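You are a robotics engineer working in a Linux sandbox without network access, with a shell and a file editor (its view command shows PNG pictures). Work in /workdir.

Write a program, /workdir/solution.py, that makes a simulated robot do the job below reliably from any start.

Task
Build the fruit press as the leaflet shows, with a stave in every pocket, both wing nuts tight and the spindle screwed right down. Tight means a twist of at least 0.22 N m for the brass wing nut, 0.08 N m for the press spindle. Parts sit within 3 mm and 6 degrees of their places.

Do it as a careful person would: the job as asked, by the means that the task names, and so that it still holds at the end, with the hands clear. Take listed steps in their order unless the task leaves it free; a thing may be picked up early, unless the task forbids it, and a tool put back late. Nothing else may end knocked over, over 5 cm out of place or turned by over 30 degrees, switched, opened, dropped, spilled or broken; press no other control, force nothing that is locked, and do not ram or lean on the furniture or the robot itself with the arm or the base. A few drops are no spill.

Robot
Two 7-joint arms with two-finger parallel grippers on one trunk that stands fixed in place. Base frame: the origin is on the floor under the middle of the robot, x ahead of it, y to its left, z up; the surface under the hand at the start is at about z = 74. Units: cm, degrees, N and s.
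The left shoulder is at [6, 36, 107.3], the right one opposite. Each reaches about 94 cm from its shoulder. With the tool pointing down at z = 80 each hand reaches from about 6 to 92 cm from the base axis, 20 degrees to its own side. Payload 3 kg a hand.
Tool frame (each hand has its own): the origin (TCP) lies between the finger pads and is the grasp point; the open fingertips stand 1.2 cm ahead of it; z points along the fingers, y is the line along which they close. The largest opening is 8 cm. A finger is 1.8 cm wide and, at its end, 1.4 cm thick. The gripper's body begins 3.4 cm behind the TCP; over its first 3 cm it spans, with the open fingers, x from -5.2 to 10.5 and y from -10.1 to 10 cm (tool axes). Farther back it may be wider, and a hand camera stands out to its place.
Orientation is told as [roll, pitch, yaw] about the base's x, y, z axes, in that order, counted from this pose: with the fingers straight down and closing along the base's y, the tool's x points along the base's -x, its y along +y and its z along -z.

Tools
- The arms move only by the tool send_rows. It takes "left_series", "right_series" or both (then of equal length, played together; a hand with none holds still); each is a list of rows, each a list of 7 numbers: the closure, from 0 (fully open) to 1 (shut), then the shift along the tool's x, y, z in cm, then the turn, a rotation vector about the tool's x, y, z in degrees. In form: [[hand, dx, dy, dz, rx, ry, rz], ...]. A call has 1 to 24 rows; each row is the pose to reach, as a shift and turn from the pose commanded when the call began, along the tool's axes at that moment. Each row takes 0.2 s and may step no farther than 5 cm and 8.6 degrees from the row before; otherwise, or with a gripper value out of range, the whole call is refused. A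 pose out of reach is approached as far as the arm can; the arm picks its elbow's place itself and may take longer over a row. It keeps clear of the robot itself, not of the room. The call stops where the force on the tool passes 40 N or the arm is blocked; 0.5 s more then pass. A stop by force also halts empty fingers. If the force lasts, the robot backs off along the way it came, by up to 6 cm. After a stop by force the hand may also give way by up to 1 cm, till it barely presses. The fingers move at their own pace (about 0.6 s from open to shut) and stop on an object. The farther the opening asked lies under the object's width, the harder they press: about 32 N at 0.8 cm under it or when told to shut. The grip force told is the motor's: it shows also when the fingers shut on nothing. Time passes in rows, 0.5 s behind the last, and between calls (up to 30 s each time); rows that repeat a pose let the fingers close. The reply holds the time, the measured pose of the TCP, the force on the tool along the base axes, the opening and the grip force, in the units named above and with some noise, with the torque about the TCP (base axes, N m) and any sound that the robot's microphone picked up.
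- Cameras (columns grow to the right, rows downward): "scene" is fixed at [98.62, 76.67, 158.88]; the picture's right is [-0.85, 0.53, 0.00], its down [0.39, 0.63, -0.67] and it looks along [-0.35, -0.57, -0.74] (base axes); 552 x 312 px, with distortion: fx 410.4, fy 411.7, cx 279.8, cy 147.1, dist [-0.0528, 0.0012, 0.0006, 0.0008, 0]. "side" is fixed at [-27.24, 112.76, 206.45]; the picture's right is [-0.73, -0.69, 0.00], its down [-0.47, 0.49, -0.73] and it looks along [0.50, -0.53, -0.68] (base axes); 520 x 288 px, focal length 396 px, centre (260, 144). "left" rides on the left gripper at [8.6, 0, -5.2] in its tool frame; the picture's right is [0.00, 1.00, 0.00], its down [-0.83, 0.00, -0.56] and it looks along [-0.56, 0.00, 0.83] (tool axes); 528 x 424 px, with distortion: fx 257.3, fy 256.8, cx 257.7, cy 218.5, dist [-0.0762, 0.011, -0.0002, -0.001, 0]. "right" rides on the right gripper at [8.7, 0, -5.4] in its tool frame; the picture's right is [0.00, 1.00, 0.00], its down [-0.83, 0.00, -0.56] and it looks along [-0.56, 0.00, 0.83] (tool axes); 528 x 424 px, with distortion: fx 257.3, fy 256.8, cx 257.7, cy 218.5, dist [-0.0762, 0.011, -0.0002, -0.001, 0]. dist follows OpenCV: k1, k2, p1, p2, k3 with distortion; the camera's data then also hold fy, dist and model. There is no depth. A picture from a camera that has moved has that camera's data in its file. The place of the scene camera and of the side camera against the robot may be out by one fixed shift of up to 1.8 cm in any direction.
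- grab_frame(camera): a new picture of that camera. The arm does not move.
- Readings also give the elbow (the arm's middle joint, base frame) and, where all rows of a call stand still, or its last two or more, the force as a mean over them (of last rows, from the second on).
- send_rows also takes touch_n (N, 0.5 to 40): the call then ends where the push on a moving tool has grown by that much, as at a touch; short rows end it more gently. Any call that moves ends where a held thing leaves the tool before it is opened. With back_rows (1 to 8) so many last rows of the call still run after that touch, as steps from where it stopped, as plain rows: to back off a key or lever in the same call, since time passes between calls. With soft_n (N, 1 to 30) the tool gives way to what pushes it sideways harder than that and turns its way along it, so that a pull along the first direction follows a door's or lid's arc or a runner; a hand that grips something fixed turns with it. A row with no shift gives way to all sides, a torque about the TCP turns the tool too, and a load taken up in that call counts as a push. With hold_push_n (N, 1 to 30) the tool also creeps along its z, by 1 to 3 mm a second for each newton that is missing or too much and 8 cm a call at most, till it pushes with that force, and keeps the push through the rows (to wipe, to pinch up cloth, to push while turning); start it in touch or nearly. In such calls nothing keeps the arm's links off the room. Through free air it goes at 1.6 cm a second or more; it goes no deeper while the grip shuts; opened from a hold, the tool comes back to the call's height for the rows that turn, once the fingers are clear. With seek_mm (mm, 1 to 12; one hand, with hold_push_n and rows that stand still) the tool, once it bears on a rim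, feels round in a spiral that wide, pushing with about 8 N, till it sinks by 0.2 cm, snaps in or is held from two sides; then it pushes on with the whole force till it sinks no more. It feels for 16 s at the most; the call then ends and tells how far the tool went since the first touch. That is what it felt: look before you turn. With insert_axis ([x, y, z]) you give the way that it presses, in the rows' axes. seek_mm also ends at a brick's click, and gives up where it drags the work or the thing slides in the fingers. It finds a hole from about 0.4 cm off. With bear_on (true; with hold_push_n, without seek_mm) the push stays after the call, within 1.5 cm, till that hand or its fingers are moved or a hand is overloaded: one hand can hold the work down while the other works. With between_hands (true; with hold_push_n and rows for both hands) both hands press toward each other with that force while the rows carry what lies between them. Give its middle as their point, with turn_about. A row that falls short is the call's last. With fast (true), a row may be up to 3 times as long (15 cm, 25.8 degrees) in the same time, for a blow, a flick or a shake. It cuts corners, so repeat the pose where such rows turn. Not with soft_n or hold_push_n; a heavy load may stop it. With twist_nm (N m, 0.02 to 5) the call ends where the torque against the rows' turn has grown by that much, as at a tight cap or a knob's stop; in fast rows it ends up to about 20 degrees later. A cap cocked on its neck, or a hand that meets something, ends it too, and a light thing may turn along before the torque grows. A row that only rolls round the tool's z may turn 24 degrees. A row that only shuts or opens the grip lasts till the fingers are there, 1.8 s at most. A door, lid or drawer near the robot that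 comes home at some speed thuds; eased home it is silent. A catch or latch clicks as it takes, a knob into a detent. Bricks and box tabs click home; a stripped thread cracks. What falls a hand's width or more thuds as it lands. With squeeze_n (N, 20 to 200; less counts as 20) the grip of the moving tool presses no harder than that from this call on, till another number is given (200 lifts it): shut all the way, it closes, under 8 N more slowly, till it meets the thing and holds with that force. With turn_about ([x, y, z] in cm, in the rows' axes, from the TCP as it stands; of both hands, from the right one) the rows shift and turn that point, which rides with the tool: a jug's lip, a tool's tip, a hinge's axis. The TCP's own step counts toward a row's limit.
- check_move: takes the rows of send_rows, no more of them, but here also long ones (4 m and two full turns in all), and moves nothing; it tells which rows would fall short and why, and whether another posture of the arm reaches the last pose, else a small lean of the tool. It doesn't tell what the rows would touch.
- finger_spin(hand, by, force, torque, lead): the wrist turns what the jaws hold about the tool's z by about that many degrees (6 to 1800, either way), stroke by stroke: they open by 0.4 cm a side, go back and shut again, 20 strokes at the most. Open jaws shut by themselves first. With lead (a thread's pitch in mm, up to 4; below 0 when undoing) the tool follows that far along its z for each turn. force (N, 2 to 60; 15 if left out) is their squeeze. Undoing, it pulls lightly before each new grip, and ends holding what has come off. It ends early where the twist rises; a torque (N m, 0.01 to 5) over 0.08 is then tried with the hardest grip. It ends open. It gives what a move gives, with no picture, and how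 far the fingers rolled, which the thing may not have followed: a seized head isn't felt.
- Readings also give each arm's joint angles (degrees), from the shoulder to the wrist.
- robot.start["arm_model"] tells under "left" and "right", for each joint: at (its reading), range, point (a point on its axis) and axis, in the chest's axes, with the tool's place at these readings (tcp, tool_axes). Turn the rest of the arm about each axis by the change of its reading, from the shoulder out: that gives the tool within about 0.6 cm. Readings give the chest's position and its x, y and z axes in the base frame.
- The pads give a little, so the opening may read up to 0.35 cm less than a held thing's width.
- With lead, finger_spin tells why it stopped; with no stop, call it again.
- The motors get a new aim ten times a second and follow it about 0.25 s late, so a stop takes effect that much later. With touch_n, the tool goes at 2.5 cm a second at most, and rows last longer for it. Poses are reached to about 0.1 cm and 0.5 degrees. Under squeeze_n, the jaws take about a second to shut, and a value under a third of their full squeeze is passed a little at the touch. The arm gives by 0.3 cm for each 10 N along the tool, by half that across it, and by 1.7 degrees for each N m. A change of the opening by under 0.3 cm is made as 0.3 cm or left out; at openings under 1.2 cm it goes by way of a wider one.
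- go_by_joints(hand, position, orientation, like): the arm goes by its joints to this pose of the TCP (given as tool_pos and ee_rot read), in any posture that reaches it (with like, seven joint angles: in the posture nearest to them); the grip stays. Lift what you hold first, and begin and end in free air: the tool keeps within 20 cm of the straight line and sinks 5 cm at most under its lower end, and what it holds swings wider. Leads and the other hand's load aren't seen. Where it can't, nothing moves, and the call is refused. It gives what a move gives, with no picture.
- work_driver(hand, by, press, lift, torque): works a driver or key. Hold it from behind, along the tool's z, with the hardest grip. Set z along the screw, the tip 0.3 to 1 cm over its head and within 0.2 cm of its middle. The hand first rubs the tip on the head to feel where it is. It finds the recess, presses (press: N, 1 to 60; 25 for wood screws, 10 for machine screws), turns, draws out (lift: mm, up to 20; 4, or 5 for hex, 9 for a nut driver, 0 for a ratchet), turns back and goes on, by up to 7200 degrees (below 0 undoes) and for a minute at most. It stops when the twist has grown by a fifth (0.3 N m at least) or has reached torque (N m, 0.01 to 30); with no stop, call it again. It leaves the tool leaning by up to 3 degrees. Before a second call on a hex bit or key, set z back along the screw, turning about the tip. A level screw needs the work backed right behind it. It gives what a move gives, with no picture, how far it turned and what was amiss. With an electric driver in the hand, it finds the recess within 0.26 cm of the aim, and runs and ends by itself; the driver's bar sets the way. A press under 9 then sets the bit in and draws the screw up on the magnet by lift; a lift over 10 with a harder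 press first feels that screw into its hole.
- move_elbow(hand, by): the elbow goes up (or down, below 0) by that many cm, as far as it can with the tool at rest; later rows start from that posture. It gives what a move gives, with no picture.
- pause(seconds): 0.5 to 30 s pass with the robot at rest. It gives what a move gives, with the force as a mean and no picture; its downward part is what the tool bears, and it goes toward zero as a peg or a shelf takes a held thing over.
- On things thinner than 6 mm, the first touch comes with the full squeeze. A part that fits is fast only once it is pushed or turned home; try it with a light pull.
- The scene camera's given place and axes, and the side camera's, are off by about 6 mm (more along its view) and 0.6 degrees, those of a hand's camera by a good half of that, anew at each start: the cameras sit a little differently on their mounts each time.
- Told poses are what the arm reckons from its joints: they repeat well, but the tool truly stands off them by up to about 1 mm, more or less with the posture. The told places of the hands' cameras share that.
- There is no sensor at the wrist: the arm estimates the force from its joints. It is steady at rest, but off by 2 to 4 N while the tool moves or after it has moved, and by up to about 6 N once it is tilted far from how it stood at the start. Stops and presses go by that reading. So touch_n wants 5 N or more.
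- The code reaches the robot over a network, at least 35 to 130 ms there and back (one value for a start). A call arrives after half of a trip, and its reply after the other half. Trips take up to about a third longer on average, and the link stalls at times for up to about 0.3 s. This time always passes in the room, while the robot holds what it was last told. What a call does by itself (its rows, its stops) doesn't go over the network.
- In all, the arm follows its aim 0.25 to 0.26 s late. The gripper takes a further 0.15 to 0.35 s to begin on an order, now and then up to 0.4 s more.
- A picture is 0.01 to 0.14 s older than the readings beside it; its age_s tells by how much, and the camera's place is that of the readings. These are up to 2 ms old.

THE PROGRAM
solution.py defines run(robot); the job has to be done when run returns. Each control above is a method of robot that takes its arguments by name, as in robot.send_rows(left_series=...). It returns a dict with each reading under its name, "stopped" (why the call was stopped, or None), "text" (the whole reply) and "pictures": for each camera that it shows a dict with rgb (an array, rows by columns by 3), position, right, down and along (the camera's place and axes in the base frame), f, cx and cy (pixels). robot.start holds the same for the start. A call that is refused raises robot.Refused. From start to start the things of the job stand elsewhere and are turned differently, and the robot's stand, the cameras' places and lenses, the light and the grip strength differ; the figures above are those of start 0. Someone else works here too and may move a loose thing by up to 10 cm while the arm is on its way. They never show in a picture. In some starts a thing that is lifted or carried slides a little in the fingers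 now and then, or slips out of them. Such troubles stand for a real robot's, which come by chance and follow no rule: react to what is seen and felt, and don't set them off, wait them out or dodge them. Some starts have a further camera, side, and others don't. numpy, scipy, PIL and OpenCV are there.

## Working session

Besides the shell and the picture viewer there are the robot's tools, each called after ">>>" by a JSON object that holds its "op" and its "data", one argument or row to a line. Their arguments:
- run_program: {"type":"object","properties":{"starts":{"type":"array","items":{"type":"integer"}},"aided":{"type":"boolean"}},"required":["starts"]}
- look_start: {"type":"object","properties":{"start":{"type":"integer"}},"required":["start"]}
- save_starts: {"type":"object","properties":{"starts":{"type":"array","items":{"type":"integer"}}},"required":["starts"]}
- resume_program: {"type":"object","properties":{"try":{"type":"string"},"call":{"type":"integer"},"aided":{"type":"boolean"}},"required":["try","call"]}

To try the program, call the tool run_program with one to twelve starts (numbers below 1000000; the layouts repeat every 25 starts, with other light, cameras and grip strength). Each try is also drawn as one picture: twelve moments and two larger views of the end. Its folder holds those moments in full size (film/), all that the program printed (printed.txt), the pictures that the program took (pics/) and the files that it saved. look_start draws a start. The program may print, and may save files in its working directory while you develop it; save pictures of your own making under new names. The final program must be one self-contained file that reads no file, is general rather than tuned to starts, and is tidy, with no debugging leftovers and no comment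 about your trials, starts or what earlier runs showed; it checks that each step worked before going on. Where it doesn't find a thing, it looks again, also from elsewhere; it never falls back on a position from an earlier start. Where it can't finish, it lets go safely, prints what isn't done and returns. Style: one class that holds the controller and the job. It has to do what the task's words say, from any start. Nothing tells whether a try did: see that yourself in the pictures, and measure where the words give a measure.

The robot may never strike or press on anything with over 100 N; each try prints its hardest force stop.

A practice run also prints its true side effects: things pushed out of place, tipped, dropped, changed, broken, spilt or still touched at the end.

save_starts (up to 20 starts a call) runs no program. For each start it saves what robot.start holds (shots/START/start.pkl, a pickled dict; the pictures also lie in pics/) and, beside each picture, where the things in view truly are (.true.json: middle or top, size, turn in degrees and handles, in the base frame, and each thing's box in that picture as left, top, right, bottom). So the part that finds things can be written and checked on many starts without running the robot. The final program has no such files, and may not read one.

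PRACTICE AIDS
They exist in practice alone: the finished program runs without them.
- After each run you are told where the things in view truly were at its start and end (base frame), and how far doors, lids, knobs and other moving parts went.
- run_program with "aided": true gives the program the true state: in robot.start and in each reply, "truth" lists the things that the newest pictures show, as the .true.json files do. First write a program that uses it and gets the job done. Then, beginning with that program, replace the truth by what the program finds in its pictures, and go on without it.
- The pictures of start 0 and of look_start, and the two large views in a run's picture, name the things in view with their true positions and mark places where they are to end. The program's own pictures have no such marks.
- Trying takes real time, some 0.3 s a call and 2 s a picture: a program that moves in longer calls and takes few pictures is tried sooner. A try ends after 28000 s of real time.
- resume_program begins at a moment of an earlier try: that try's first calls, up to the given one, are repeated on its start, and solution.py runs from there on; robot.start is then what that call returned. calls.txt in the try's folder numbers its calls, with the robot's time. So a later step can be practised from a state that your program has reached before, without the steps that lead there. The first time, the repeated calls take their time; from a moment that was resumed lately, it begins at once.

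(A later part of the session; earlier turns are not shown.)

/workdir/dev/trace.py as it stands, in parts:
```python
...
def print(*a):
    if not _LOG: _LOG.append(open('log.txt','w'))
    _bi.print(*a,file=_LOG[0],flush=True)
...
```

```bash
cd /workdir && cat src/5_arms.py src/7_handling.py
```

```text
class PressBuilder:
    """Moves the arms, keeps track of the things on the table and does the job.

    A step that finds that something went wrong raises RuntimeError; it is then tried again from a new look.
    """

    def __init__(self, robot):
        self.robot, self.reading = robot, robot.start
        self.aim = {hand: self.tool(hand) for hand in SHOULDERS}
        self.opening = {hand: 8.0 for hand in SHOULDERS}
        self.lens = {hand: SimpleNamespace(place=transform(inverse(self.tool(hand)), robot.start["pictures"][hand]["position"]),
                                           mount=np.zeros(6), calibrated=False, table_hue=None) for hand in SHOULDERS}
        self.things = {}
        self.load = None
        self.front = self.sides = self.first_views = None

    # ------------------------------------------------------------ arms

    def tool(self, hand):
        axes = Rotation.from_euler("xyz", self.reading[hand + "_ee_rot"], degrees=True).as_matrix()
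        return frame(self.reading[hand + "_tool_pos"], axes @ TOOL_DOWN)

    def gap(self, hand):
        return self.reading[hand + "_finger_gap"]

    def send(self, hand, steps, **options):
        """One call of rows, given as poses in the frame of the present aim; returns why it stopped."""
        rows = [[1 - self.opening[hand] / 8, *step[:3, 3].tolist(), *rotvec(step).tolist()] for step in steps]
        self.reading = self.robot.send_rows(**{hand + "_series": rows}, **options)
        return self.reading["stopped"] or ("out of reach" if "out of reach" in self.reading["text"] else None)

    def follow(self, hand, poses, free=True, **options):
        """Takes the tool through closely spaced poses; returns why it stopped early, or None.

        In free air half of the error that remains is taken into the aim, so that the next move makes up for it.
        """
        while poses:
            start = self.aim[hand]
            steps = [inverse(start) @ pose for pose in poses[:24]]
            count = next((k for k, step in enumerate(steps) if np.linalg.norm(rotvec(step)) > 100), len(steps))
            stopped = self.send(hand, steps[:count], **options)
            reached, poses = poses[count - 1], poses[count:]
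            if not stopped:
                self.aim[hand] = between(reached, self.tool(hand), 0.5) if free else reached
            elif "touch_n" in options and apart(start, reached) < 0.2:
                self.aim[hand] = raised(reached, self.tool(hand)[2, 3] - reached[2, 3])
            else:
                self.aim[hand] = self.tool(hand)
            self.check_load(hand)
            if stopped:
                return stopped
        return None

    def check_load(self, hand):
        """Notices when the load has left the fingers; it is then to be looked for below the hand."""
        if self.load and self.load.hand == hand and (self.gap(hand) < 0.15 or "left the tool" in self.reading["text"]):
            thing, last = self.things[self.load.name], self.tool(hand) @ self.load.hold
            thing.pose = upright(*(last - thing.pose)[:2, 3]) @ thing.pose
            self.load, self.opening[hand] = None, 8.0
            self.lose(thing.name, f"the {thing.name} slipped out of the fingers")

    def path(self, hand, start, end, step=4.4):
        """Poses from start to end along a straight line, turning the way round that the wrist allows."""
        def wrist_yaw(pose):
            natural = bearing(pose[:3, 3] - SHOULDERS[hand]) + WRIST_MIDDLE[hand] + wrist_of(hand, pose)[1]
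            return natural + wrapped(yaw_of(pose) - natural)
        first, last = wrist_yaw(start), wrist_yaw(end)
        level = [frame(pose[:3, 3], rotation(-UP * yaw) @ pose[:3, :3]) for pose, yaw in ((start, first), (end, last))]
        turn = math.hypot(last - first, np.linalg.norm(rotvec(level[1] @ inverse(level[0]))))
        count = max(1, math.ceil(np.linalg.norm(end[:3, 3] - start[:3, 3]) / step), math.ceil(turn / 7))
        return [nudged(between(*level, share), np.r_[0, 0, 0, UP * (first + share * (last - first))])
                for share in np.arange(1, count + 1) / count]

    def move(self, hand, pose, step=4.4, **options):
        return self.follow(hand, self.path(hand, self.aim[hand], pose, step), **options)

    def settle(self, hand, pose, lever=0.0, within=0.045):
        """Goes to a nearby pose and corrects till a point that far ahead of the TCP is where it should be."""
        for _ in range(4):
            if self.move(hand, pose):
                raise RuntimeError("the hand was stopped on its way")
            miss = transform(self.tool(hand), UP * lever) - transform(pose, UP * lever)
            if np.linalg.norm(miss[:2]) < within:
                break

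    def lower(self, hand, pose, force=8, step=0.25):
        """Goes straight down towards the pose till it touches; returns how far above it the tool stands."""
        self.move(hand, pose, step, free=False, touch_n=force)
        return self.tool(hand)[2, 3] - pose[2, 3]

    def roll(self, hand, angle, step=23, **options):
        """Turns the tool about its own axis, clockwise as it looks; tells whether it was stopped."""
        count = max(1, math.ceil(abs(angle) / step))
        rows = [[1 - self.opening[hand] / 8, 0, 0, 0, 0, 0, angle * k / count] for k in range(1, count + 1)]
        self.reading = self.robot.send_rows(**{hand + "_series": rows}, **options)
        self.aim[hand] = self.tool(hand) if self.reading["stopped"] else self.aim[hand] @ upright(yaw=angle)
        return bool(self.reading["stopped"])

    def grip(self, hand, opening):
        self.opening[hand] = min(opening, 8.0)
        self.send(hand, [np.eye(4)])
        return self.gap(hand)

    def clearances(self, hand, tool, heights):
        """How far each point of the hand and its load is above a map of heights."""
        points = arm_points(hand, tool, max(self.opening[hand], self.gap(hand)))
        if self.load and self.load.hand == hand:
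            points = np.vstack([points, transform(tool @ self.load.hold, SOLIDS[self.things[self.load.name].kind][::7])])
        return points[:, 2] - np.maximum(heights[cells(points)], TABLE)

    def headroom(self, hand, tool, terrain):
        return self.clearances(hand, tool, terrain.wide).min()

    def travel(self, hand, goal):
        """Up, across above everything on the way, and down to the goal."""
        self.park("left" if hand == "right" else "right")
        self.go(hand, goal)

    def go(self, hand, goal):
        terrain = self.terrain()
        for _ in range(3):
            start = self.aim[hand]
            way = [start] + self.path(hand, start, goal)
            for _ in range(2):
                needed = max(pose[2, 3] + 2.0 - self.headroom(hand, pose, terrain) for pose in way)
                way = [within_reach(hand, raised(pose, max(0.0, needed - pose[2, 3]))) for pose in way]
            across = [pose for a, b in zip(way, way[1:]) for pose in self.path(hand, a, b, 4.6)]
            poses = self.path(hand, start, way[0]) + way[:1] + across + way[-1:] + self.path(hand, way[-1], goal)
            stopped = self.follow(hand, poses)
            if not stopped:
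                return
            if stopped != "out of reach":
                break
        raise RuntimeError(f"the {hand} hand was stopped on its way: {stopped}")

    def swivel(self, hand):
        """How far the upper arm has rolled; as that grows, the shoulder runs out of range."""
        return abs(self.reading[hand + "_joint angles"][2])

    def park(self, hand):
        """Takes a hand out of the way, and there brings its elbow back up."""
        rest = tool_at((40, SHOULDERS[hand][1] * 1.35, 103), 0)
        if apart(self.aim[hand], rest) > 1:
            self.go(hand, rest)
        if self.swivel(hand) > 25:
            with contextlib.suppress(self.robot.Refused):
                self.reading = self.robot.go_by_joints(hand=hand, position=rest[:3, 3].tolist(), orientation=[0, 0, 0], like=ELBOW_UP)
                self.aim[hand] = self.tool(hand) if self.reading["stopped"] else rest
                self.check_load(hand)

    # ------------------------------------------------------------ handling

    def plan(self, name, goals, grasps=None, pose=None, terrain=None):
        """The easiest way to take a thing from its pose to one of the goals, or None; ways like those that failed come last."""
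        thing, terrain = self.things[name], terrain or self.terrain(name)
        pose = thing.pose if pose is None else pose
        picks = [(grasp.cost + awkwardness(hand, pose @ grasp.tool, grasp.opening, terrain)
                  + 8 * sum(hand == other and resembles(pose @ grasp.tool, tool) for other, tool in thing.misses), hand, grasp)
                 for hand in SHOULDERS for grasp in grasps or grasps_of(thing.kind)]
        best = SimpleNamespace(cost=math.inf)
        for cost, hand, grasp in sorted(picks, key=lambda pick: pick[0]):
            if cost >= best.cost:
                break
            for goal in goals:
                total = cost + awkwardness(hand, goal @ grasp.tool, grasp.width + 0.7, terrain)
                if total < best.cost:
                    best = SimpleNamespace(cost=total, hand=hand, grasp=grasp, goal=goal)
        return best if best.cost < math.inf else None

    def takeable(self, name, terrain):
        thing = self.things[name]
        return any(awkwardness(hand, thing.pose @ grasp.tool, grasp.opening, terrain) < math.inf
                   for grasp in grasps_of(thing.kind) for hand in SHOULDERS)

    def take(self, name, plan):
        """Looks at the thing from just above its grasp, grips it and, unless it sits on its thread, lifts it.

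        A part may lean on its thread; the fingers close about the thread's axis, which rights it.
        """
        thing, hand, grasp = self.things[name], plan.hand, plan.grasp
        self.opening[hand] = 8.0
        planned = thing.pose @ grasp.tool
        self.travel(hand, raised(planned, 6.5))
        self.confirm("rack" if thing.carrier == "rack" else name, self.look(hand))
        tool = thing.pose @ grasp.tool
        if not resembles(tool, planned):
            raise RuntimeError(f"the {name} does not lie as it did")
        if thing.carrier == "pan" and apart(tool, planned) < 1:
            tool = tool @ frame(transform(inverse(tool), planned[:3, 3]) * (0, 1, 0))
        self.grip(hand, grasp.opening)
        if self.move(hand, raised(tool, 3), 1.8) or self.lower(hand, tool, 10, 0.5) > 0.3:
            self.move(hand, raised(tool, 7))
            thing.misses.append((hand, tool))
            raise RuntimeError(f"the hand met something above the {name}")
        self.settle(hand, tool, within=0.07)
        if abs(self.grip(hand, 0) - grasp.width + 0.1) > 0.35:
            self.grip(hand, grasp.opening)
            self.move(hand, raised(tool, 7))
            thing.misses.append((hand, tool))
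            self.lose(name, f"the fingers missed the {name}")
        hold = inverse(self.tool(hand)) @ thing.pose
        hold[1, 3] = inverse(grasp.tool)[1, 3]
        carrier, thing.carrier = thing.carrier, None
        self.load = SimpleNamespace(name=name, hand=hand, hold=hold, grasp=grasp)
        if carrier != "pan":
            self.move(hand, raised(tool, HUB_BOTTOM + 0.8 if carrier == "block" else 3), 0.8)
        if carrier in (None, "block"):
            self.carry_clear(hand, 9 if carrier else 0)

    def carry_clear(self, hand, off_block):
        """Carries a load low, and round what is in the way, inward from the table's edge and that far off the spindle's block.

        Should it slip later, it then neither falls to the floor nor knocks the block over.
        """
        start, terrain, ways = self.aim[hand], self.terrain(), []
        for lift, aside, inward in itertools.product((0, 2.7), range(-15, 16, 3), range(0, 16, 2)):
            lifted, corner, end = (frame(shift) @ start for shift in ((0, 0, lift), (0, aside, lift), (inward, aside, lift)))
            if end[0, 3] > self.front + 10 and apart(end, self.things["block"].pose) >= off_block:
                onward = apart(end, self.things["pan"].pose) * bool(off_block)
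                ways.append((6 * lift + abs(aside) + 0.7 * (inward + onward), lift, lifted, corner, end))
        for _, lift, lifted, corner, end in sorted(ways, key=lambda way: way[0]):
            if apart(end, start) < 1:
                return
            along, inward = self.path(hand, lifted, corner, 1.0), self.path(hand, corner, end, 1.0)
            if (all(slack(hand, pose) > 0 and self.clearances(hand, pose, terrain.slim).min() > 0.3 for pose in along + inward)
                    and all(self.headroom(hand, pose, terrain) > 0.6 + lift for pose in inward)):
                self.follow(hand, [lifted] + along + inward)
                return

    def let_go(self, rise=4.0):
        """Opens the fingers a little and takes the hand straight up."""
        load, self.load = self.load, None
        self.things[load.name].pose = self.tool(load.hand) @ load.hold
        self.grip(load.hand, self.gap(load.hand) + 0.8)
        self.move(load.hand, raised(self.aim[load.hand], rise), 1.5)

    def free_spots(self, name, *terrains):
        """Poses on the table with room for a thing, the handiest first."""
        thing = self.things[name]
        rest = resting(thing.kind, thing.pose)
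        points = transform(rest, SOLIDS[thing.kind])[:, :2]
        middle = (points.min(0) + points.max(0)) / 2
        radius = np.linalg.norm(points - middle, axis=1).max()
        spots = np.array([(x, y) for x in np.arange(self.front + radius + 2, 88, 4.0)
                          for y in np.arange(self.sides[0] + radius, self.sides[1] - radius, 4.0)])
        room = np.min([terrain.distance[cells(spots)] for terrain in terrains], 0) - radius
        stretch = np.hypot(spots[:, 0] - SHOULDERS["left"][0], abs(spots[:, 1]) - SHOULDERS["left"][1])
        cost = (4 * np.maximum(8 - room, 0) + 4 * np.maximum(stretch - 70, 0) + 3 * np.maximum(self.front + 12 - spots[:, 0], 0)
                + np.linalg.norm(spots - middle, axis=1))
        turns = range(0, 360 if lean_of(rest) > 30 else max(1, SYMMETRY.get(thing.kind, 360)), 45)
        return [upright(*spots[k], 0, turn) @ upright(*-middle) @ rest
                for k in np.argsort(cost) if room[k] > 1.5 and stretch[k] < 77 + radius for turn in turns]

    def nearby_spots(self, name, terrain):
        """Poses on the table a short way off a thing, those with the most room first."""
        kind, spots = self.things[name].kind, []
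        for dx, dy in itertools.product(range(-10, -1, 2), range(-10, 11, 2)):
            spot = frame((dx, dy, 0)) @ resting(kind, self.things[name].pose)
            points = transform(spot, SOLIDS[kind])
            spots.append((min(terrain.distance[cells(points)].min(), points[:, 0].min() - self.front), spot))
        return [spot for room, spot in sorted(spots, key=lambda spot: -spot[0]) if room > 1]

    def set_down(self, goal):
        """Puts the load on the table."""
        hand = self.load.hand
        self.travel(hand, raised(goal @ inverse(self.load.hold), 2.0))
        self.lower(hand, raised(goal @ inverse(self.load.hold), -0.8), 6)
        name = self.load.name
        self.let_go()
        self.things[name].pose = goal

    def put_back(self):
        """Puts the load where it was taken from; it has to be found anew after that."""
        if self.load:
            thing = self.things[self.load.name]
            self.set_down(thing.pose)
            thing.lost = True

    def fetch(self, name, goals, grasps=None):
        """Takes a thing so that it can be brought to one of the goals, and returns that goal.

        Where no such hold can be had, it first moves the thing to a better place.
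        """
        if self.load and self.load.name == name and (self.load.grasp.fits or not grasps):
            terrain, release = self.terrain(), inverse(self.load.hold)
            costs = [awkwardness(self.load.hand, goal @ release, self.load.grasp.width + 0.7, terrain) for goal in goals]
            if min(costs) < math.inf:
                return goals[np.argmin(costs)]
        self.put_back()
        if self.things[name].lost:
            raise RuntimeError(f"the {name} has to be found first")
        if not self.things[name].carrier and not self.takeable(name, self.terrain(name)) and not self.make_room(name):
            self.drag_clear(name)
        plan = self.plan(name, goals, grasps)
        if plan is None:
            if not self.bring_near(name, goals, grasps) and not self.things[name].carrier:
                self.drag_clear(name)
            plan = self.plan(name, goals, grasps)
        if plan is None:
            self.lose(name, f"the {name} can't be reached")
        self.take(name, plan)
        return plan.goal

    def bring_near(self, name, goals, grasps, later=None):
        """Moves a thing to where it can be taken to a goal, with the table as it is or will be later; tells whether it could."""
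        now, choices = self.terrain(name), []
        if not self.takeable(name, now):
            return False
        turns = [upright(yaw=yaw) for yaw in range(0, 360, SYMMETRY.get(self.things[name].kind, 360) or 30)]
        spots = self.free_spots(name, now, later or now)[:800] + ([] if later or not goals else self.nearby_spots(name, now))
        for count, spot in enumerate(spots):
            onward = self.plan(name, goals or [spot], grasps, spot, later or now)
            plan = onward and self.plan(name, [spot @ turn for turn in turns], terrain=now)
            if plan:
                choices.append((plan.cost + onward.cost + count / 60, count, plan))
            if choices and count > choices[0][1] + 40:
                break
        if choices:
            plan = min(choices)[2]
            self.take(name, plan)
            self.set_down(plan.goal)
        return bool(choices)

    def make_room(self, name):
        """Moves a loose part away that keeps the hands off a thing; tells whether it could."""
        loose = [other for other in SEATS if other != name and not self.things[other].carrier and not self.things[other].lost]
        return any(self.takeable(name, self.terrain(name, other)) and self.bring_near(other, None, None) for other in loose)

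    def presses(self, name, terrain):
        """The ways to set shut fingers on top of a thing, as pairs of hand and pose, the easiest first.

        They have to bridge a nut's wings, for a finger that comes between them sticks there.
        """
        thing, presses, alone = self.things[name], [], terrain_of([self.things[name]])
        points = transform(thing.pose, SOLIDS[thing.kind])
        for k, spot in enumerate(transform(thing.pose, PRESS_SPOTS[thing.kind])):
            spot[2] = points[np.linalg.norm(points[:, :2] - spot[:2], axis=1) < 1.2, 2].max()
            for hand, yaw, pitch in itertools.product(SHOULDERS, range(0, 360, 15), (0, 20, 35, 45, 52, -15, -30)):
                tool = tool_at(spot + UP * (heading(abs(pitch)) @ (1.2, 0.9, 0)), yaw, pitch)
                sticks = thing.kind == "nut" and (pitch > 35 or abs(wrapped(yaw - yaw_of(thing.pose), 180)) < 55)
                if not sticks and awkwardness(hand, raised(tool, 1.0), 0.0, alone) < math.inf:
                    forearm = forearm_points(hand, tool)
                    cramped = max(0.0, 5 - (forearm[:, 2] - terrain.wide[cells(forearm)]).min())
                    presses.append((min(k, 1) + abs(pitch) / 15 + 2 * cramped + awkwardness(hand, tool, 0.0, terrain), hand, tool))
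        return [press[1:] for press in sorted(presses, key=lambda press: press[0]) if press[0] < math.inf]

    def plan_drag(self, name):
        """A hand, its pose on top of a thing, and a free shift to where the thing can be taken; or None."""
        thing, terrain = self.things[name], self.terrain(name)
        points, presses = transform(thing.pose, SOLIDS[thing.kind]), self.presses(name, terrain)

        def clashes(shift):
            x, y, z = (points + shift).T
            return ((terrain.slim[cells(points + shift)] > z + 0.3) | (x < self.front + 1) | (y < self.sides[0]) | (y > self.sides[1])).sum()

        best, choice = math.inf, None
        for length, angle in itertools.product(range(4, 26, 3), range(0, 360, 15)):
            way = np.arange(length + 1)[:, None] * heading(angle)
            if length / 3 >= best or max(map(clashes, way)) > clashes(way[0]):
                continue
            plans = [self.plan(name, [pose], pose=pose, terrain=terrain) for pose in (frame(shift) @ thing.pose for shift in way[[-3, -1]])]
            cost = length / 3 + max(plan.cost if plan else math.inf for plan in plans)
            for hand, tool in presses if cost < best else ():
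                if all(awkwardness(hand, frame(shift) @ tool, 0.0, terrain) < math.inf for shift in way):
                    best, choice = cost, (hand, tool, way[-1])
                    break
        return choice

    def drag_clear(self, name):
        """Drags a thing that no grasp reaches out into the open."""
        if not self.inspect(name, 2):
            self.lose(name, f"the {name} is not where it was seen")
        plan = self.plan_drag(name)
        if plan is None:
            self.lose(name, f"the {name} is boxed in")
        hand, tool, shift = plan
        self.travel(hand, raised(tool, 1.5))
        self.grip(hand, 0)
        if 0.15 < self.lower(hand, raised(tool, -0.7), 6, 0.1) < 1.45:
            self.move(hand, frame(shift) @ self.aim[hand], 0.6, free=False, hold_push_n=8)
            self.shift(name, frame((self.tool(hand) - tool)[:3, 3] * (1, 1, 0)) @ self.things[name].pose)
        self.aim[hand] = self.tool(hand)
        self.move(hand, raised(self.aim[hand], 4), 1.5)
        self.grip(hand, 8)
        if not self.inspect(name, 3):
            self.lose(name, f"the {name} did not follow the fingers")

    def present(self, base, seat, height, aside=(0, 0, 0)):
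        """Brings the load above its seat in the base's frame, and measures both the load and the base from there.

        A camera that looks nearly level sees too little of the pan to measure it.
        """
        hand, pose = self.load.hand, self.things[base].pose
        above, stands = raised(pose @ seat @ inverse(self.load.hold), height), []
        outward, level = heading(yaw_of(above) + 180), above[2, :3] @ CAMERA_AXIS > -0.4
        for side in (1, -1, 0) if base == "pan" and not level else ():
            tool = frame(side * pose[:3, :3] @ aside) @ above
            beyond = (transform(tool, CAMERA) - pose[:3, 3]) @ outward
            stands.append(frame(outward * max(0.0, 7 - beyond)) @ tool)
        self.travel(hand, next((tool for tool in stands if slack(hand, tool) > 0.5), above))
        view = self.look(hand)
        if not self.measure_load(view):
            raise RuntimeError(f"the {self.load.name} is not seen in the fingers")
        if base != "pan" or not level:
            self.confirm(base, view)

    def insert(self, goal, depth, force):
        """Lowers the load into a close fit of that depth; tells whether it went in, and draws it back if not.

        A stave first has to pass its neighbours. If it meets the rim too early or too late, it hangs that much lower or
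        higher in the fingers than was thought.
        """
        load, tool = self.load, goal @ inverse(self.load.hold)
        kind = self.things[load.name].kind
        passing = kind == "stave" and load.grasp.fits
        self.travel(load.hand, raised(tool, STAVE + 1.5 if passing else depth + 2.2))
        if passing and self.lower(load.hand, raised(tool, STAVE - 1), force, 0.5) > 0.3:
            self.move(load.hand, raised(tool, STAVE + 2))
            return False
        self.settle(load.hand, raised(tool, depth + 1.0), load.hold[2, 3])
        left = self.lower(load.hand, raised(tool, -0.3), force) - 0.3
        if left <= (0.3 if kind == "hoop" else min(0.8, depth / 2)):
            return True
        if kind == "stave" and 0.25 < abs(left - depth) < 1.5:
            load.hold = inverse(tool) @ raised(goal, depth - left)
        self.move(load.hand, raised(self.aim[load.hand], max(0.0, depth - left) + 1.0), 0.5, free=False)
        return False
```

```bash
cd /workdir && cat src/8_job.py src/9_main.py
```

```text
    # ------------------------------------------------------------ the job

    def pan_room(self, pose, terrain):
        outline = SOLIDS["pan"][SOLIDS["pan"][:, 2] == 0][::6]
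        points = transform(pose, outline)
        return terrain.distance[cells(points)].min(), points[:, 0].min() - self.front

    def workplace(self, cleared=()):
        """The easiest slide of the pan to where the left hand reaches every pocket, the right hand both posts, and the
        loose parts can still be taken; those named are to be cleared out of its way. None if there is no such slide."""
        pan, others, with_pan = self.things["pan"].pose, self.terrain("pan", *cleared), self.terrain(*cleared)

        def cost(pose):
            posts = transform(pose, [(POST, 0, 0), (-POST, 0, 0)])
            right = np.linalg.norm((posts - SHOULDERS["right"])[:, :2], axis=1).max()
            left = np.linalg.norm((pose[:3, 3] - SHOULDERS["left"])[:2]) + POCKET_RADIUS
            room, edge = self.pan_room(pose, others)
            if max(right, left) > 78.5 or edge < 0.5:
                return math.inf
            return (0.4 * max(0, right - 73) ** 2 + 0.4 * max(0, left - 73) ** 2 + 0.5 * max(0, 6 - room) ** 2 + max(0, 3 - edge) ** 2
                    + 0.25 * apart(pose, pan) + abs(wrapped(yaw_of(pose) - yaw_of(pan))) / 20 + 3 * (pose is not pan))

        goals = [pan] + [nudged(pan, np.r_[dx, dy, 0, 0, 0, turn])
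                         for dx in range(-26, 5, 2) for dy in range(-16, 13, 2) for turn in range(-90, 91, 15)]
        costs, tight = np.array([cost(goal) for goal in goals]), min(1.5, self.pan_room(pan, others)[0] - 0.2)
        holds = [(grasp.cost + awkwardness(hand, pan @ grasp.tool, grasp.opening, with_pan), hand, grasp)
                 for hand in SHOULDERS for grasp in grasps_of("pan")]
        holds = sorted((hold for hold in holds if hold[0] < math.inf), key=lambda hold: hold[0])
        loose = [name for name in SEATS if not self.things[name].carrier and name not in cleared and self.takeable(name, self.terrain("pan", name))]
        for k in np.argsort(costs)[:min(400, (costs < 40).sum())]:
            way = [between(pan, goals[k], share) for share in np.linspace(0, 1, 16)]
            if min(self.pan_room(pose, others)[0] for pose in way) < tight:
                continue
            hold = next((hold for hold in holds if all(awkwardness(hold[1], pose @ hold[2].tool, 6.0, others) < 5 for pose in way[::3])), None)
            if k and not hold:
                continue
            moved = SimpleNamespace(kind="pan", pose=goals[k])
            blocked = next((name for name in loose if not self.takeable(name, terrain_of(self.known("pan", name, *cleared) + [moved]))), None)
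            if not blocked:
                return SimpleNamespace(hold=hold if k else None, goal=goals[k], way=way, cost=costs[k])
            loose.sort(key=lambda name: name != blocked)
        return None

    def draw_pan_in(self):
        """Pulls the pan by the near side of its wall, when it is too far off for a hand to get in between its posts."""
        pan, others, with_pan, pulls = self.things["pan"].pose, self.terrain("pan"), self.terrain(), []
        for angle in range(15, 360, 30):
            goal = pan @ frame(5 * heading(angle))
            for hand in SHOULDERS:
                for yaw in (angle + 90, angle - 90):
                    grasp = SimpleNamespace(tool=tool_at(6.0 * heading(angle) + (PAN_RIM - 0.05) * UP, yaw), opening=5.0)
                    cost = awkwardness(hand, pan @ grasp.tool, grasp.opening, with_pan) + max(0.0, 3 - self.pan_room(goal, others)[0])
                    pulls.append((cost - slack(hand, goal @ grasp.tool) / 4, hand, grasp, goal))
        cost, hand, grasp, goal = min(pulls, key=lambda pull: pull[0])
        if cost == math.inf:
            raise RuntimeError("the pan can't be reached")
        self.slide_pan(hand, grasp, goal, 0.0, 0.6)

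    def place_pan(self):
        """Takes the pan towards its workplace; tells whether it stood there already."""
        if not self.takeable("pan", self.terrain()):
            self.draw_pan_in()
        plan = self.workplace()
        if plan is None or plan.cost > 20:
            small = ("first nut", "second nut", "spindle")
            plan = self.workplace(small) or plan
            if plan is None:
                raise RuntimeError("there is no place for the pan that both hands reach")
            swept = [SimpleNamespace(kind="pan", pose=pose) for pose in plan.way]
            distance = terrain_of(swept).distance
            for name in small:
                if distance[cells(transform(self.things[name].pose, SOLIDS[self.things[name].kind]))].min() < 4:
                    self.calibrate("right")
                    if not self.bring_near(name, None, None, terrain_of(self.known(name) + swept)):
                        raise RuntimeError(f"the {name} is in the pan's way")
        if plan.hold:
            self.slide_pan(*plan.hold[1:], plan.goal, 8.0, 1.0)
        return not plan.hold

    def slide_pan(self, hand, grasp, goal, opening, lift):
        """Slides the pan with the fingers spread in its well or shut on its wall, taking much of its weight off the table."""
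        pan = self.things["pan"]
        self.opening[hand] = 8.0
        self.travel(hand, raised(pan.pose @ grasp.tool, 13))
        self.confirm("pan", self.look(hand))
        self.opening[hand] = grasp.opening
        self.settle(hand, raised(pan.pose @ grasp.tool, 12))
        self.move(hand, raised(pan.pose @ grasp.tool, 3))
        if self.lower(hand, pan.pose @ grasp.tool, 10, 0.5) > 0.3:
            self.move(hand, raised(self.aim[hand], 12))
            self.lose("pan", "the hand met something above the pan")
        self.grip(hand, opening)
        self.move(hand, raised(self.aim[hand], lift), 0.3, free=False)
        steps = math.ceil(max(apart(pan.pose, goal) / 0.8, abs(wrapped(yaw_of(goal) - yaw_of(pan.pose))) / 3))
        hold = inverse(pan.pose) @ self.aim[hand]
        self.follow(hand, [between(pan.pose, goal, k / steps) @ hold for k in range(1, steps + 1)], free=False)
        self.move(hand, raised(self.aim[hand], -lift), 0.3, free=False)
        moved = self.tool(hand) @ inverse(grasp.tool)
        self.shift("pan", upright(*moved[:2, 3], TABLE, yaw_of(moved)))
        self.grip(hand, grasp.opening)
        self.move(hand, raised(self.aim[hand], 13))
        self.find("pan")

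    def prepare_pan(self):
        """Slides the pan into reach, calibrates the cameras on it and measures the other things anew."""
        for _ in range(3):
            if self.place_pan():
                break
        for hand in SHOULDERS:
            self.calibrate(hand)
        for name in ("beam", "hoop", "rack", "plate", "drain"):
            self.measure(name, self.first_views)
        for name in ("block", "first nut", "second nut", "spindle"):
            if not self.inspect(name, 2):
                self.find(name)

    def seats(self, name):
        return [self.things["pan"].pose @ seat for seat in SEATS[name]]

    def terrain_at(self, name):
        """The table as it will be at a part's turn, with the parts before it in the press."""
        before = list(SEATS)[:list(SEATS).index(name)]
        return terrain_of(self.known(name, *before) + [SimpleNamespace(kind=self.things[part].kind, pose=self.seats(part)[0]) for part in before])

    def spindle_seats(self, base, depth):
        """The spindle's poses that deep in its block, or in the beam's nut on the pan."""
        top = BLOCK_TOP if base == "block" else POST_SHOULDER + BUSH_TOP
        return [self.things[base].pose @ upright(z=top - depth, yaw=yaw) for yaw in range(0, 360, 15)]

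    def lay_out(self):
        """While there is still room, moves each part that the growing press would box in."""
        self.put_back()
        for name in 2 * ("first nut", "second nut", "spindle") + ("beam", "plate", "hoop"):
            thing, later = self.things[name], self.terrain_at(name)
            lying = name == "spindle" and lean_of(thing.pose) > 45
            goals, grasps = (self.spindle_seats("pan", SPINDLE_FOOT), None) if lying else (self.seats(name), fitting_grasps(thing.kind))
            if self.plan(name, goals, grasps, terrain=later) or (lying or thing.kind not in THREADS) and self.takeable(name, later):
                continue
            if name == "spindle" and not lying:
                self.turn_in_block(later)
            else:
                self.bring_near(name, goals, grasps, later)

    def stand(self, name, base, goals, depth, full_depth):
        """Stands a part in a hole of the base, lowering it till it bears; a leaning hand draws back before it rises."""
        kind, holder = self.things[name].kind, self.things[base]
        seat = inverse(holder.pose) @ self.fetch(name, goals)
        hand = self.load.hand
        for x, y in SEARCH:
            self.present(base, seat, depth + 3)
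            if self.insert(holder.pose @ seat @ upright(0.15 * x, 0.15 * y), depth, 6):
                self.lower(hand, raised(self.aim[hand], depth - full_depth - 0.1), 6, 0.1)
                self.load = None
                self.note(name, kind, raised(holder.pose @ seat, depth - full_depth), base)
                self.grip(hand, 5.0)
                if lean_of(self.aim[hand]) > 10:
                    self.move(hand, frame(-4.5 * heading(bearing(self.aim[hand][:3, 2]))) @ self.aim[hand], 0.4)
                return self.move(hand, raised(self.aim[hand], 6))
        self.put_back()
        raise RuntimeError(f"the {name} does not go into the {base}")

    def turn_in_block(self, later):
        """Sets the standing spindle into its block anew, turned so that it can later be taken by its top."""
        goals = [goal for goal, rest in zip(self.spindle_seats("block", SPINDLE_FOOT), self.spindle_seats("block", HUB_BOTTOM))
                 if self.plan("spindle", self.seats("spindle"), fitting_grasps("spindle"), rest, later)]
        if self.plan("spindle", goals):
            self.stand("spindle", "block", goals, SPINDLE_FOOT, HUB_BOTTOM)

    def choose_stave(self, name):
        """Gives the name to the loose stave that is easiest to have; tells whether that one can go straight into its pocket."""
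        self.put_back()
        loose = sorted((thing for thing in self.known() if thing.kind == "stave" and thing.carrier != "pan"), key=lambda thing: len(thing.misses))
        strays = [thing for thing in loose if not thing.carrier]
        for thing in strays:
            if self.gap_to(["pan"], transform(thing.pose, SOLIDS["stave"])) < 1:
                self.bring_near(thing.name, None, None)
        ready = next((thing for thing in loose if self.plan(thing.name, self.seats(name), fitting_grasps("stave"))), None)
        named = self.things[name]
        chosen = ready or max(strays, key=lambda thing: self.takeable(thing.name, self.terrain(thing.name)), default=named)
        named.name, chosen.name = chosen.name, name
        self.things.update({thing.name: thing for thing in (named, chosen)})
        return bool(ready)

    def ready_stave(self, name):
        """Sees to it that the stave of that name stands upright: when only fallen ones are left, one is stood in the rack."""
        held = self.load and self.load.name == name
        if self.load.grasp.fits if held else self.fitted(name) or self.choose_stave(name):
            return
        if not held and not self.things[name].lost and not self.inspect(name, 3):
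            self.lose(name, f"the {name} is not where it was seen")
        depth, others = 1.2, [thing.name for thing in self.known(name) if thing.kind == "stave"]
        goals = [raised(pose, RACK_TOP - RACK_FLOOR - depth) @ flip for base, pose in self.homes(name)
                 if base == "rack" and self.gap_to(others, pose[None, :3, 3]) > 2 for flip in STAVE_FLIPS]
        self.stand(name, "rack", goals, depth, RACK_TOP - RACK_FLOOR)
        if not self.find(name) or not self.things[name].carrier:
            raise RuntimeError(f"the {name} does not stand in the rack")

    def fit_part(self, name):
        """Fetches a part, lowers it into its seat and lets go; where it lands on a rim, it tries a little aside."""
        pan, kind = self.things["pan"], self.things[name].kind
        if kind == "stave":
            self.ready_stave(name)
        if self.fitted(name):
            return
        height, depth, force = {"drain": (5, PAN_RIM - PAN_FLOOR, 8), "stave": (14, PAN_RIM - PAN_FLOOR, 8), "hoop": (7, HOOP_LIP, 8),
                                "plate": (12, 7.0, 8), "beam": (6, POST_TIP - POST_SHOULDER, 12)}[kind]
        seat = inverse(pan.pose) @ self.fetch(name, self.seats(name), fitting_grasps(kind))
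        hand, aside = self.load.hand, (0, -8, 0) if kind == "beam" else 3 / POCKET_RADIUS * seat[:3, 3] * (1, 1, 0)
        for x, y in SEARCH:
            self.present("pan", seat, height, aside)
            if self.insert(pan.pose @ seat @ upright(0.12 * x, 0.12 * y), depth, force):
                self.let_go()
                self.note(name, kind, pan.pose @ seat, "pan")
                if not self.shown_at(name, pan.pose @ seat, [self.look(hand)])[1]:
                    self.lose(name, f"the {name} is not seen in its place")
                return
        self.put_back()
        raise RuntimeError(f"the {name} does not go in")

    def right_nut(self, name):
        """Takes a nut that lies on its side by the tips of its wings, and tips it so far that it settles on its foot."""
        goals = [raised(spot @ frame(axes=rotation((-78, 0, 0))), 0.4) for spot in self.free_spots(name, self.terrain(name))[:80]]
        goal = self.fetch(name, goals)
        self.travel(self.load.hand, goal @ inverse(self.load.hold))
        self.let_go()
        if not self.find(name) or lean_of(self.things[name].pose) > 30:
            raise RuntimeError(f"the {name} does not stand on its foot")

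    def fasten(self, name):
        thing = self.things[name]
        if name == "spindle" and (not self.load.grasp.fits if self.load else lean_of(thing.pose) > 45):
            if not self.load and not self.inspect("pan"):
                self.lose("pan", "the pan is not where it was seen")
            self.stand(name, "pan", self.spindle_seats("pan", SPINDLE_FOOT), SPINDLE_FOOT, THREAD_DEPTH)
        elif not self.load and not thing.lost and lean_of(thing.pose) > 30:
            self.right_nut(name)
        self.screw_down(name, self.start_thread(name))

    def start_thread(self, name):
        """Sets a threaded part on its mate, unless it stands there already, and gets its thread to catch; returns the hand."""
        thing, pan, start = self.things[name], self.things["pan"], SEATS[name][0]
        seated, depth = self.fitted(name), THREADS[thing.kind].depth
        self.fetch(name, self.seats(name), fitting_grasps(thing.kind))
        hand = self.load.hand
        if seated:
            place = upright(*(pan.pose @ start)[:2, 3], thing.pose[2, 3], yaw_of(thing.pose))
            self.move(hand, place @ inverse(self.load.hold), 0.15, free=False)
            if self.catch_thread(name, place):
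                return hand
        seat = start @ upright(yaw=STROKE_START - wrist_of(hand, pan.pose @ start @ inverse(self.load.hold))[1])
        for x, y in SEARCH:
            self.present("pan", seat, depth + 3.5)
            if self.insert(pan.pose @ seat @ upright(0.12 * x, 0.12 * y), depth, 6) and self.catch_thread(name, pan.pose @ start):
                return hand
        self.put_back()
        raise RuntimeError(f"the thread of the {name} does not catch")

    def catch_thread(self, name, place):
        """Turns a threaded part under a light push and pulls at it: if it holds, it is noted at that place, and if not, it is lifted off."""
        hand, kind = self.load.hand, self.things[name].kind
        self.roll(hand, max(10.0, wrist_of(hand, self.aim[hand])[1] - STROKE_END), 15, hold_push_n=5, twist_nm=0.6)
        self.aim[hand] = self.tool(hand)
        self.send(hand, [np.eye(4)] * 2)
        if self.move(hand, raised(self.aim[hand], 1.0), 0.1, free=False, touch_n=9):
            yaw, self.load = yaw_of(self.tool(hand) @ self.load.hold), None
            self.note(name, kind, upright(*place[:3, 3], yaw), "pan")
            return True
        self.move(hand, raised(self.aim[hand], THREADS[kind].depth + 1), 0.5, free=False)
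        return False

    def screw_down(self, name, hand):
        """Turns a part half a turn at a time till it is snug, then in small steps till it holds its twist.

        Between strokes the fingers rise over its handle.
        """
        thing, twist = self.things[name], 0.0
        grasp, thread = grasps_of(thing.kind)[0], THREADS[thing.kind]

        def check(sound, trouble):
            if not sound:
                self.grip(hand, 4.5)
                self.move(hand, raised(self.aim[hand], 5))
                self.things["pan"].lost = True
                self.lose(name, trouble)

        for _ in range(30):
            stroke = 20 + (wrist_of(hand, thing.pose @ grasp.tool)[1] - STROKE_END - 20) % 180
            self.grip(hand, 4.5)
            if thread.rise:
                self.move(hand, raised(self.aim[hand], thread.rise))
            self.roll(hand, wrist_of(hand, self.aim[hand])[1] - STROKE_END - stroke)
            self.settle(hand, tool_at(transform(thing.pose, grasp.tool[:3, 3]), yaw_of(self.aim[hand])), within=0.08)
            check(abs(self.grip(hand, 0) - grasp.width + 0.1) < 0.4, f"the fingers missed the {name}")
            snug = twist > 0.15 or self.roll(hand, stroke, 10, twist_nm=0.33)
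            sunk = thread.pitch * (stroke + STROKE_END - wrist_of(hand, self.tool(hand))[1]) / 360
            thing.pose = upright(*thing.pose[:2, 3], max(TABLE + thread.home, thing.pose[2, 3] - sunk), yaw_of(self.tool(hand)))
            check("force on the tool" not in self.reading["text"], f"the {name} pushed the hand aside")
            for _ in range(5 * snug):
                twist = self.try_twist(hand)
                thing.pose = upright(*thing.pose[:3, 3], yaw_of(self.tool(hand)))
                if twist > thread.twist:
                    check(thing.pose[2, 3] - TABLE - thread.home < 3 * thread.pitch, f"the {name} is tight before it is down")
                    print(f"The {name} holds a twist of {twist:.2f} N m.")
                    return self.move(hand, raised(self.aim[hand], 5))
                self.grip(hand, 0)
        raise RuntimeError(f"the {name} does not get tight")

    def try_twist(self, hand):
        """Turns on a little and opens the fingers; the fall of the torque and the arm's springing back both tell the twist that was held."""
        self.roll(hand, 6, 2)
        torque, wound = self.reading[hand + "_torque"][2], self.tool(hand)
        self.grip(hand, 4.5)
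        return (torque - self.reading[hand + "_torque"][2] + rotvec(inverse(wound) @ self.tool(hand))[2] / ARM_GIVE) / 2

    def check_hoop(self):
        """Nothing holds the hoop down: if it has been knocked askew since it was put on, it is set right by a lug.

        Under the beam it can only be tipped, so far that its high side clears the staves.
        """
        hoop = self.things["hoop"]
        views = self.close_views(hoop.pose[:3, 3], 26)
        self.fit_pan(views)
        seat, cover = max(self.seats("hoop"), key=lambda seat: seat[:3, 0] @ hoop.pose[:3, 0]), self.cover(hoop.pose, "hoop")
        pose, share, _ = best_fit(fit(views, shape_of("hoop"), seat, (1, 1, 1, 8, 8, 8), (24, 18, 13, 9, 7, 5, 3, 2)[first:], cover=cover)
                                  for first in (5, 2, 0))
        if share < 0.5:
            raise RuntimeError("the hoop is not seen on the staves")
        if apart(pose, seat) > 0.35 or lean_of(pose) > 4:
            self.note("hoop", "hoop", pose, "pan")
            self.fetch("hoop", [seat], fitting_grasps("hoop"))
            tipped = nudged(seat, np.r_[0, 0, 0.8, 7 * unit(np.cross(UP, pose[:3, 2]))])
            for goal in (frame((pose - seat)[:3, 3] * (1, 1, 0)) @ tipped, tipped, seat):
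                self.move(self.load.hand, goal @ inverse(self.load.hold), 0.15, free=False, touch_n=15)
            self.let_go()
            self.note("hoop", "hoop", seat, "pan")
            raise RuntimeError("the hoop was askew")

    def attempt(self, step, *arguments):
        """Does a step; after a mishap it finds again what was lost and starts the step anew. Tells whether it worked."""
        for tries in range(9):
            try:
                for hand in SHOULDERS:
                    if self.swivel(hand) > 75:
                        self.park(hand)
                if tries % 4 == 3:
                    self.put_back()
                for name in [name for name, thing in self.things.items() if thing.lost and tries]:
                    self.find(name)
                step(*arguments)
                return True
            except (RuntimeError, self.robot.Refused) as trouble:
                print(f"Trouble: {trouble}.")
        return False

    def withdraw(self):
        self.put_back()
        for hand in SHOULDERS:
            self.park(hand)

    def build(self):
        ready = all(self.attempt(step) for step in (self.survey, self.prepare_pan, self.lay_out))
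        undone = list(SEATS)
        while ready and undone and self.attempt(self.fasten if self.things[undone[0]].kind in THREADS else self.fit_part, undone[0]):
            print(f"The {undone.pop(0)} is in place.")
        if not undone and not self.attempt(self.check_hoop):
            undone.append("hoop")
        self.attempt(self.withdraw)
        print(f"Not done: {', '.join(undone)}." if undone else "The press is built.")


def run(robot):
    PressBuilder(robot).build()
```

```bash
cd /workdir && ls runs/067_start188 | head -30; ls runs/067_start188/pics | head -30; cat tmp/tp.py; cat dev/trace.py; cat dev/x4.py
```

```text
calls.txt
film
film.png
log.txt
pics
printed.txt
solution.py
state_check_hoop.pkl
state_fastenfirstnut.pkl
state_fastensecondnut.pkl
state_fastenspindle.pkl
state_fit_partbeam.pkl
state_fit_partdrain.pkl
state_fit_parthoop.pkl
state_fit_partplate.pkl
state_fit_partstave1.pkl
state_fit_partstave10.pkl
state_fit_partstave11.pkl
state_fit_partstave12.pkl
state_fit_partstave2.pkl
state_fit_partstave3.pkl
state_fit_partstave4.pkl
state_fit_partstave5.pkl
state_fit_partstave6.pkl
state_fit_partstave7.pkl
state_fit_partstave8.pkl
state_fit_partstave9.pkl
state_lay_out.pkl
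state_prepare_pan.pkl
state_survey.pkl
000_left.json
000_left.png
000_right.json
000_right.png
000_scene.json
000_scene.png
000_side.json
000_side.png
005_right.json
005_right.png
008_right.json
008_right.png
013_left.json
013_left.png
017_left.json
017_left.png
022_right.json
022_right.png
026_right.json
026_right.png
030_right.json
030_right.png
033_right.json
033_right.png
037_right.json
037_right.png
042_left.json
042_left.png
057_left.json
057_left.png
import sys,cv2,numpy as np,glob,os
d,cols,sc=sys.argv[1],int(sys.argv[2]),float(sys.argv[3]); ims=[]
for n in sys.argv[4:]:
    f=sorted(glob.glob(f'runs/{d}/pics/{int(n):03d}_*.png'))[0]; im=cv2.resize(cv2.imread(f),None,fx=sc,fy=sc,interpolation=cv2.INTER_AREA if sc<1 else cv2.INTER_CUBIC)
    cv2.putText(im,os.path.basename(f)[:-4],(3,14),0,0.5,(0,255,255),1); ims.append(im)
while len(ims)%cols: ims.append(np.zeros_like(ims[0]))
cv2.imwrite('tmp/a.png',np.vstack([np.hstack(ims[k:k+cols]) for k in range(0,len(ims),cols)]))

# ======== dev only: tracing
import pickle as _pk, time as _time, traceback as _tb
np.set_printoptions(precision=2,suppress=True,linewidth=170)
def _x(p): return None if p is None else np.r_[p[:3,3],yaw_of(p),lean_of(p)].round(2)
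_N=[0]; _C=[0]
import builtins as _bi
_LOG=[]
def print(*a):
    if not _LOG: _LOG.append(open('log.txt','w'))
    _bi.print(*a,file=_LOG[0],flush=True)
class _Rob:
    def __init__(s,r): s._r=r; s.start=r.start; s.Refused=r.Refused; s.pic=None; s.truth=None; s.drop=None; s.last=r.start
    def __getattr__(s,n):
        f=getattr(s._r,n)
        def g(**k):
            if n=='send_rows' and s.drop is not None:
                key=[x for x in k if x.endswith('_series')][0]; rows=k[key]
                if rows[0][0]==1 and any(abs(v)>1e-6 for v in rows[-1][1:4]):
                    if len(rows)>s.drop:
                        w=s.last[key.replace('series','finger_gap')]
                        k[key]=[[1-(w+.5)/8 if i>=s.drop-1 else 1]+r[1:] for i,r in enumerate(rows[:s.drop+2])]; s.drop=None
                        f(**k); o=f(**{key:[[1,0,0,0,0,0,0]]}); _C[0]+=2; print('   INJECTED DROP')
                        o['stopped']='x'; o['text']='the held thing left the tool'; s.last=o; return o
                    s.drop-=len(rows)
            o=f(**k); _C[0]+=1; s.last=o
            if n=='grab_frame': s.pic=o['pictures'][k['camera']]; s.truth=o.get('truth')
            ex=[x for x in o['text'].split('\n') if not x.startswith(('left_','right_','clock','chest','left joints','right joints','stops so far'))]
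            if n not in('grab_frame','check_move') and ex and not('touch_n' in k and len(ex)==1 and 'as much as was asked' in ex[0]): print('      !!',_C[0],n,[e[:260] for e in ex])
            return o
        return g
def _wrap(name,fmt):
    f=getattr(PressBuilder,name,None)
    if f is None: return
    def g(s,*a,**k):
        r=f(s,*a,**k); print(fmt(s,r,*a,**k)); return r
    setattr(PressBuilder,name,g)
_look=PressBuilder.look
def _lk(s,hand):
    v=_look(s,hand); _N[0]+=1
    _pk.dump({'pic':s.robot.pic,'read':{k:x for k,x in s.reading.items() if k!='pictures'},'truth':s.robot.truth,'mount':s.lens[hand].mount,'place':s.lens[hand].place,'hue':s.lens[hand].table_hue,'things':s.things,'load':s.load,'front':s.front},open(f'v{_N[0]:03d}_{hand}.pkl','wb'))
    return v
PressBuilder.look=_lk
_fit=fit
def fit(*a,**k):
    r=_fit(*a,**k); print(f'     v{_N[0]} fit share {r[1]:.2f} moved',r[0][:3,3]-a[2][:3,3],rotvec(r[0]@inverse(a[2])),'' if r[2] is None else r[2]); return r
def _st(s,h): l=s.reading; return f"c{_C[0]} t{l['clock']} {h[0]} {_x(s.tool(h))} F{l.get(h+'_mean force',l[h+'_contact_force'])} M{l[h+'_torque']} gap {l[h+'_finger_gap']}"
_wrap('lower',lambda s,r,h,p,*a,**k:f"    lower left {r:.2f} err {s.tool(h)[:2,3]-p[:2,3]} {rotvec(s.tool(h)@inverse(p))} "+_st(s,h)+(' stop' if s.reading['stopped'] else ''))
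_wrap('take',lambda s,r,n,p:f"  took {n} cost {p.cost:.1f} at {_x(s.things[n].pose)} "+_st(s,p.hand))
_wrap('measure_load',lambda s,r,v:f"    hold {s.load.hold[:3,3]} {rotvec(s.load.hold@frame(axes=TOOL_DOWN))}")
_wrap('fit_pan',lambda s,r,*a:f"    pan {r} {_x(s.things['pan'].pose)}")
def _save(b,tag): _pk.dump({k:v for k,v in b.__dict__.items() if k not in('robot','reading')},open(f'state_{tag}.pkl','wb')); print('== STATE',tag,'after call',_C[0])
def _truth(b,w=''):
    for t in b.robot.grab_frame(camera='scene').get('truth') or []:
        if w in t['name']: print('   T',t['name'],t['centre'],t['yaw'],t['tilt'],t['foot_top_z'])
def _load(robot,path):
    b=PressBuilder.__new__(PressBuilder); b.robot=_Rob(robot); b.reading=robot.start; b.__dict__.update(_pk.load(open(path,'rb')))
    for t in b.things.values():
        t.misses=[]
    return b
_wrap('roll',lambda s,r,h,a,*x,**k:f"    roll {a:.0f} -> {wrist_of(h,s.tool(h))[1]:.0f} "+_st(s,h)+(' STOP' if r else ''))
_att=PressBuilder.attempt
def _attempt(s,step,*a):
    print('=====',step.__name__,a,'c',_C[0],'t',s.reading['clock'],'v',_N[0])
    r=_att(s,step,*a); _save(s,step.__name__+''.join(a).replace(' ','')); return r
PressBuilder.attempt=_attempt
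def _end():
    _LOG[0].flush()
    L=open('log.txt').read().split('\n')
    for l in L:
        if l.startswith(('Trouble','Not done','The press','Traceback')): _bi.print(l[:150])
_tw=PressBuilder.try_twist
def _twist(s,h):
    g=s.grip; R=[]
    def gg(hh,o): R.extend([s.reading[h+'_torque'][2],s.tool(h)]); return g(hh,o)
    s.grip=gg; r=_tw(s,h); del s.grip
    print(f"    twist {r:.2f} drop {R[0]-s.reading[h+'_torque'][2]:.2f} spring {rotvec(inverse(R[1])@s.tool(h))[2]/1.7:.2f}"); return r
PressBuilder.try_twist=_twist
_wrap('shown_at',lambda s,r,n,h,v:f"    shown_at {n} {r[1]:.2f} colour {colour_share(v,s.things[n].kind,r[0],s.cover(h,n)):.2f}")
_wrap('plan_drag',lambda s,r,n:f"  DRAG {n} at {_x(s.things[n].pose)} "+(f"{r[0]} {_x(r[1])} {r[2]}" if r else 'NONE'))
_gr=PressBuilder.grip
def _grip(s,h,o):
    r=_gr(s,h,o)
    if o==0: print(f"    grip {r}")
    return r
PressBuilder.grip=_grip
def run(robot):
    try: PressBuilder(_Rob(robot)).build()
    except Exception: print(_tb.format_exc())
    _end()
```

```bash
cd /workdir && python3 tmp/tp.py 067_start188 2 1.3 42 57 && python3 - <<'E'
import cv2,glob
print(sorted(glob.glob('runs/067_start188/film/*'))[:20])
E
cat runs/067_start188/printed.txt | head -40
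```

```text
['runs/067_start188/film/00_0s.png', 'runs/067_start188/film/01_47s.png', 'runs/067_start188/film/02_100s.png', 'runs/067_start188/film/03_145s.png', 'runs/067_start188/film/04_239s.png', 'runs/067_start188/film/05_344s.png', 'runs/067_start188/film/06_534s.png', 'runs/067_start188/film/07_737s.png', 'runs/067_start188/film/08_909s.png', 'runs/067_start188/film/09_1068s.png', 'runs/067_start188/film/10_1318s.png', 'runs/067_start188/film/11_1527s.png']
Trouble: the beam slipped out of the fingers.
The press is built.
```

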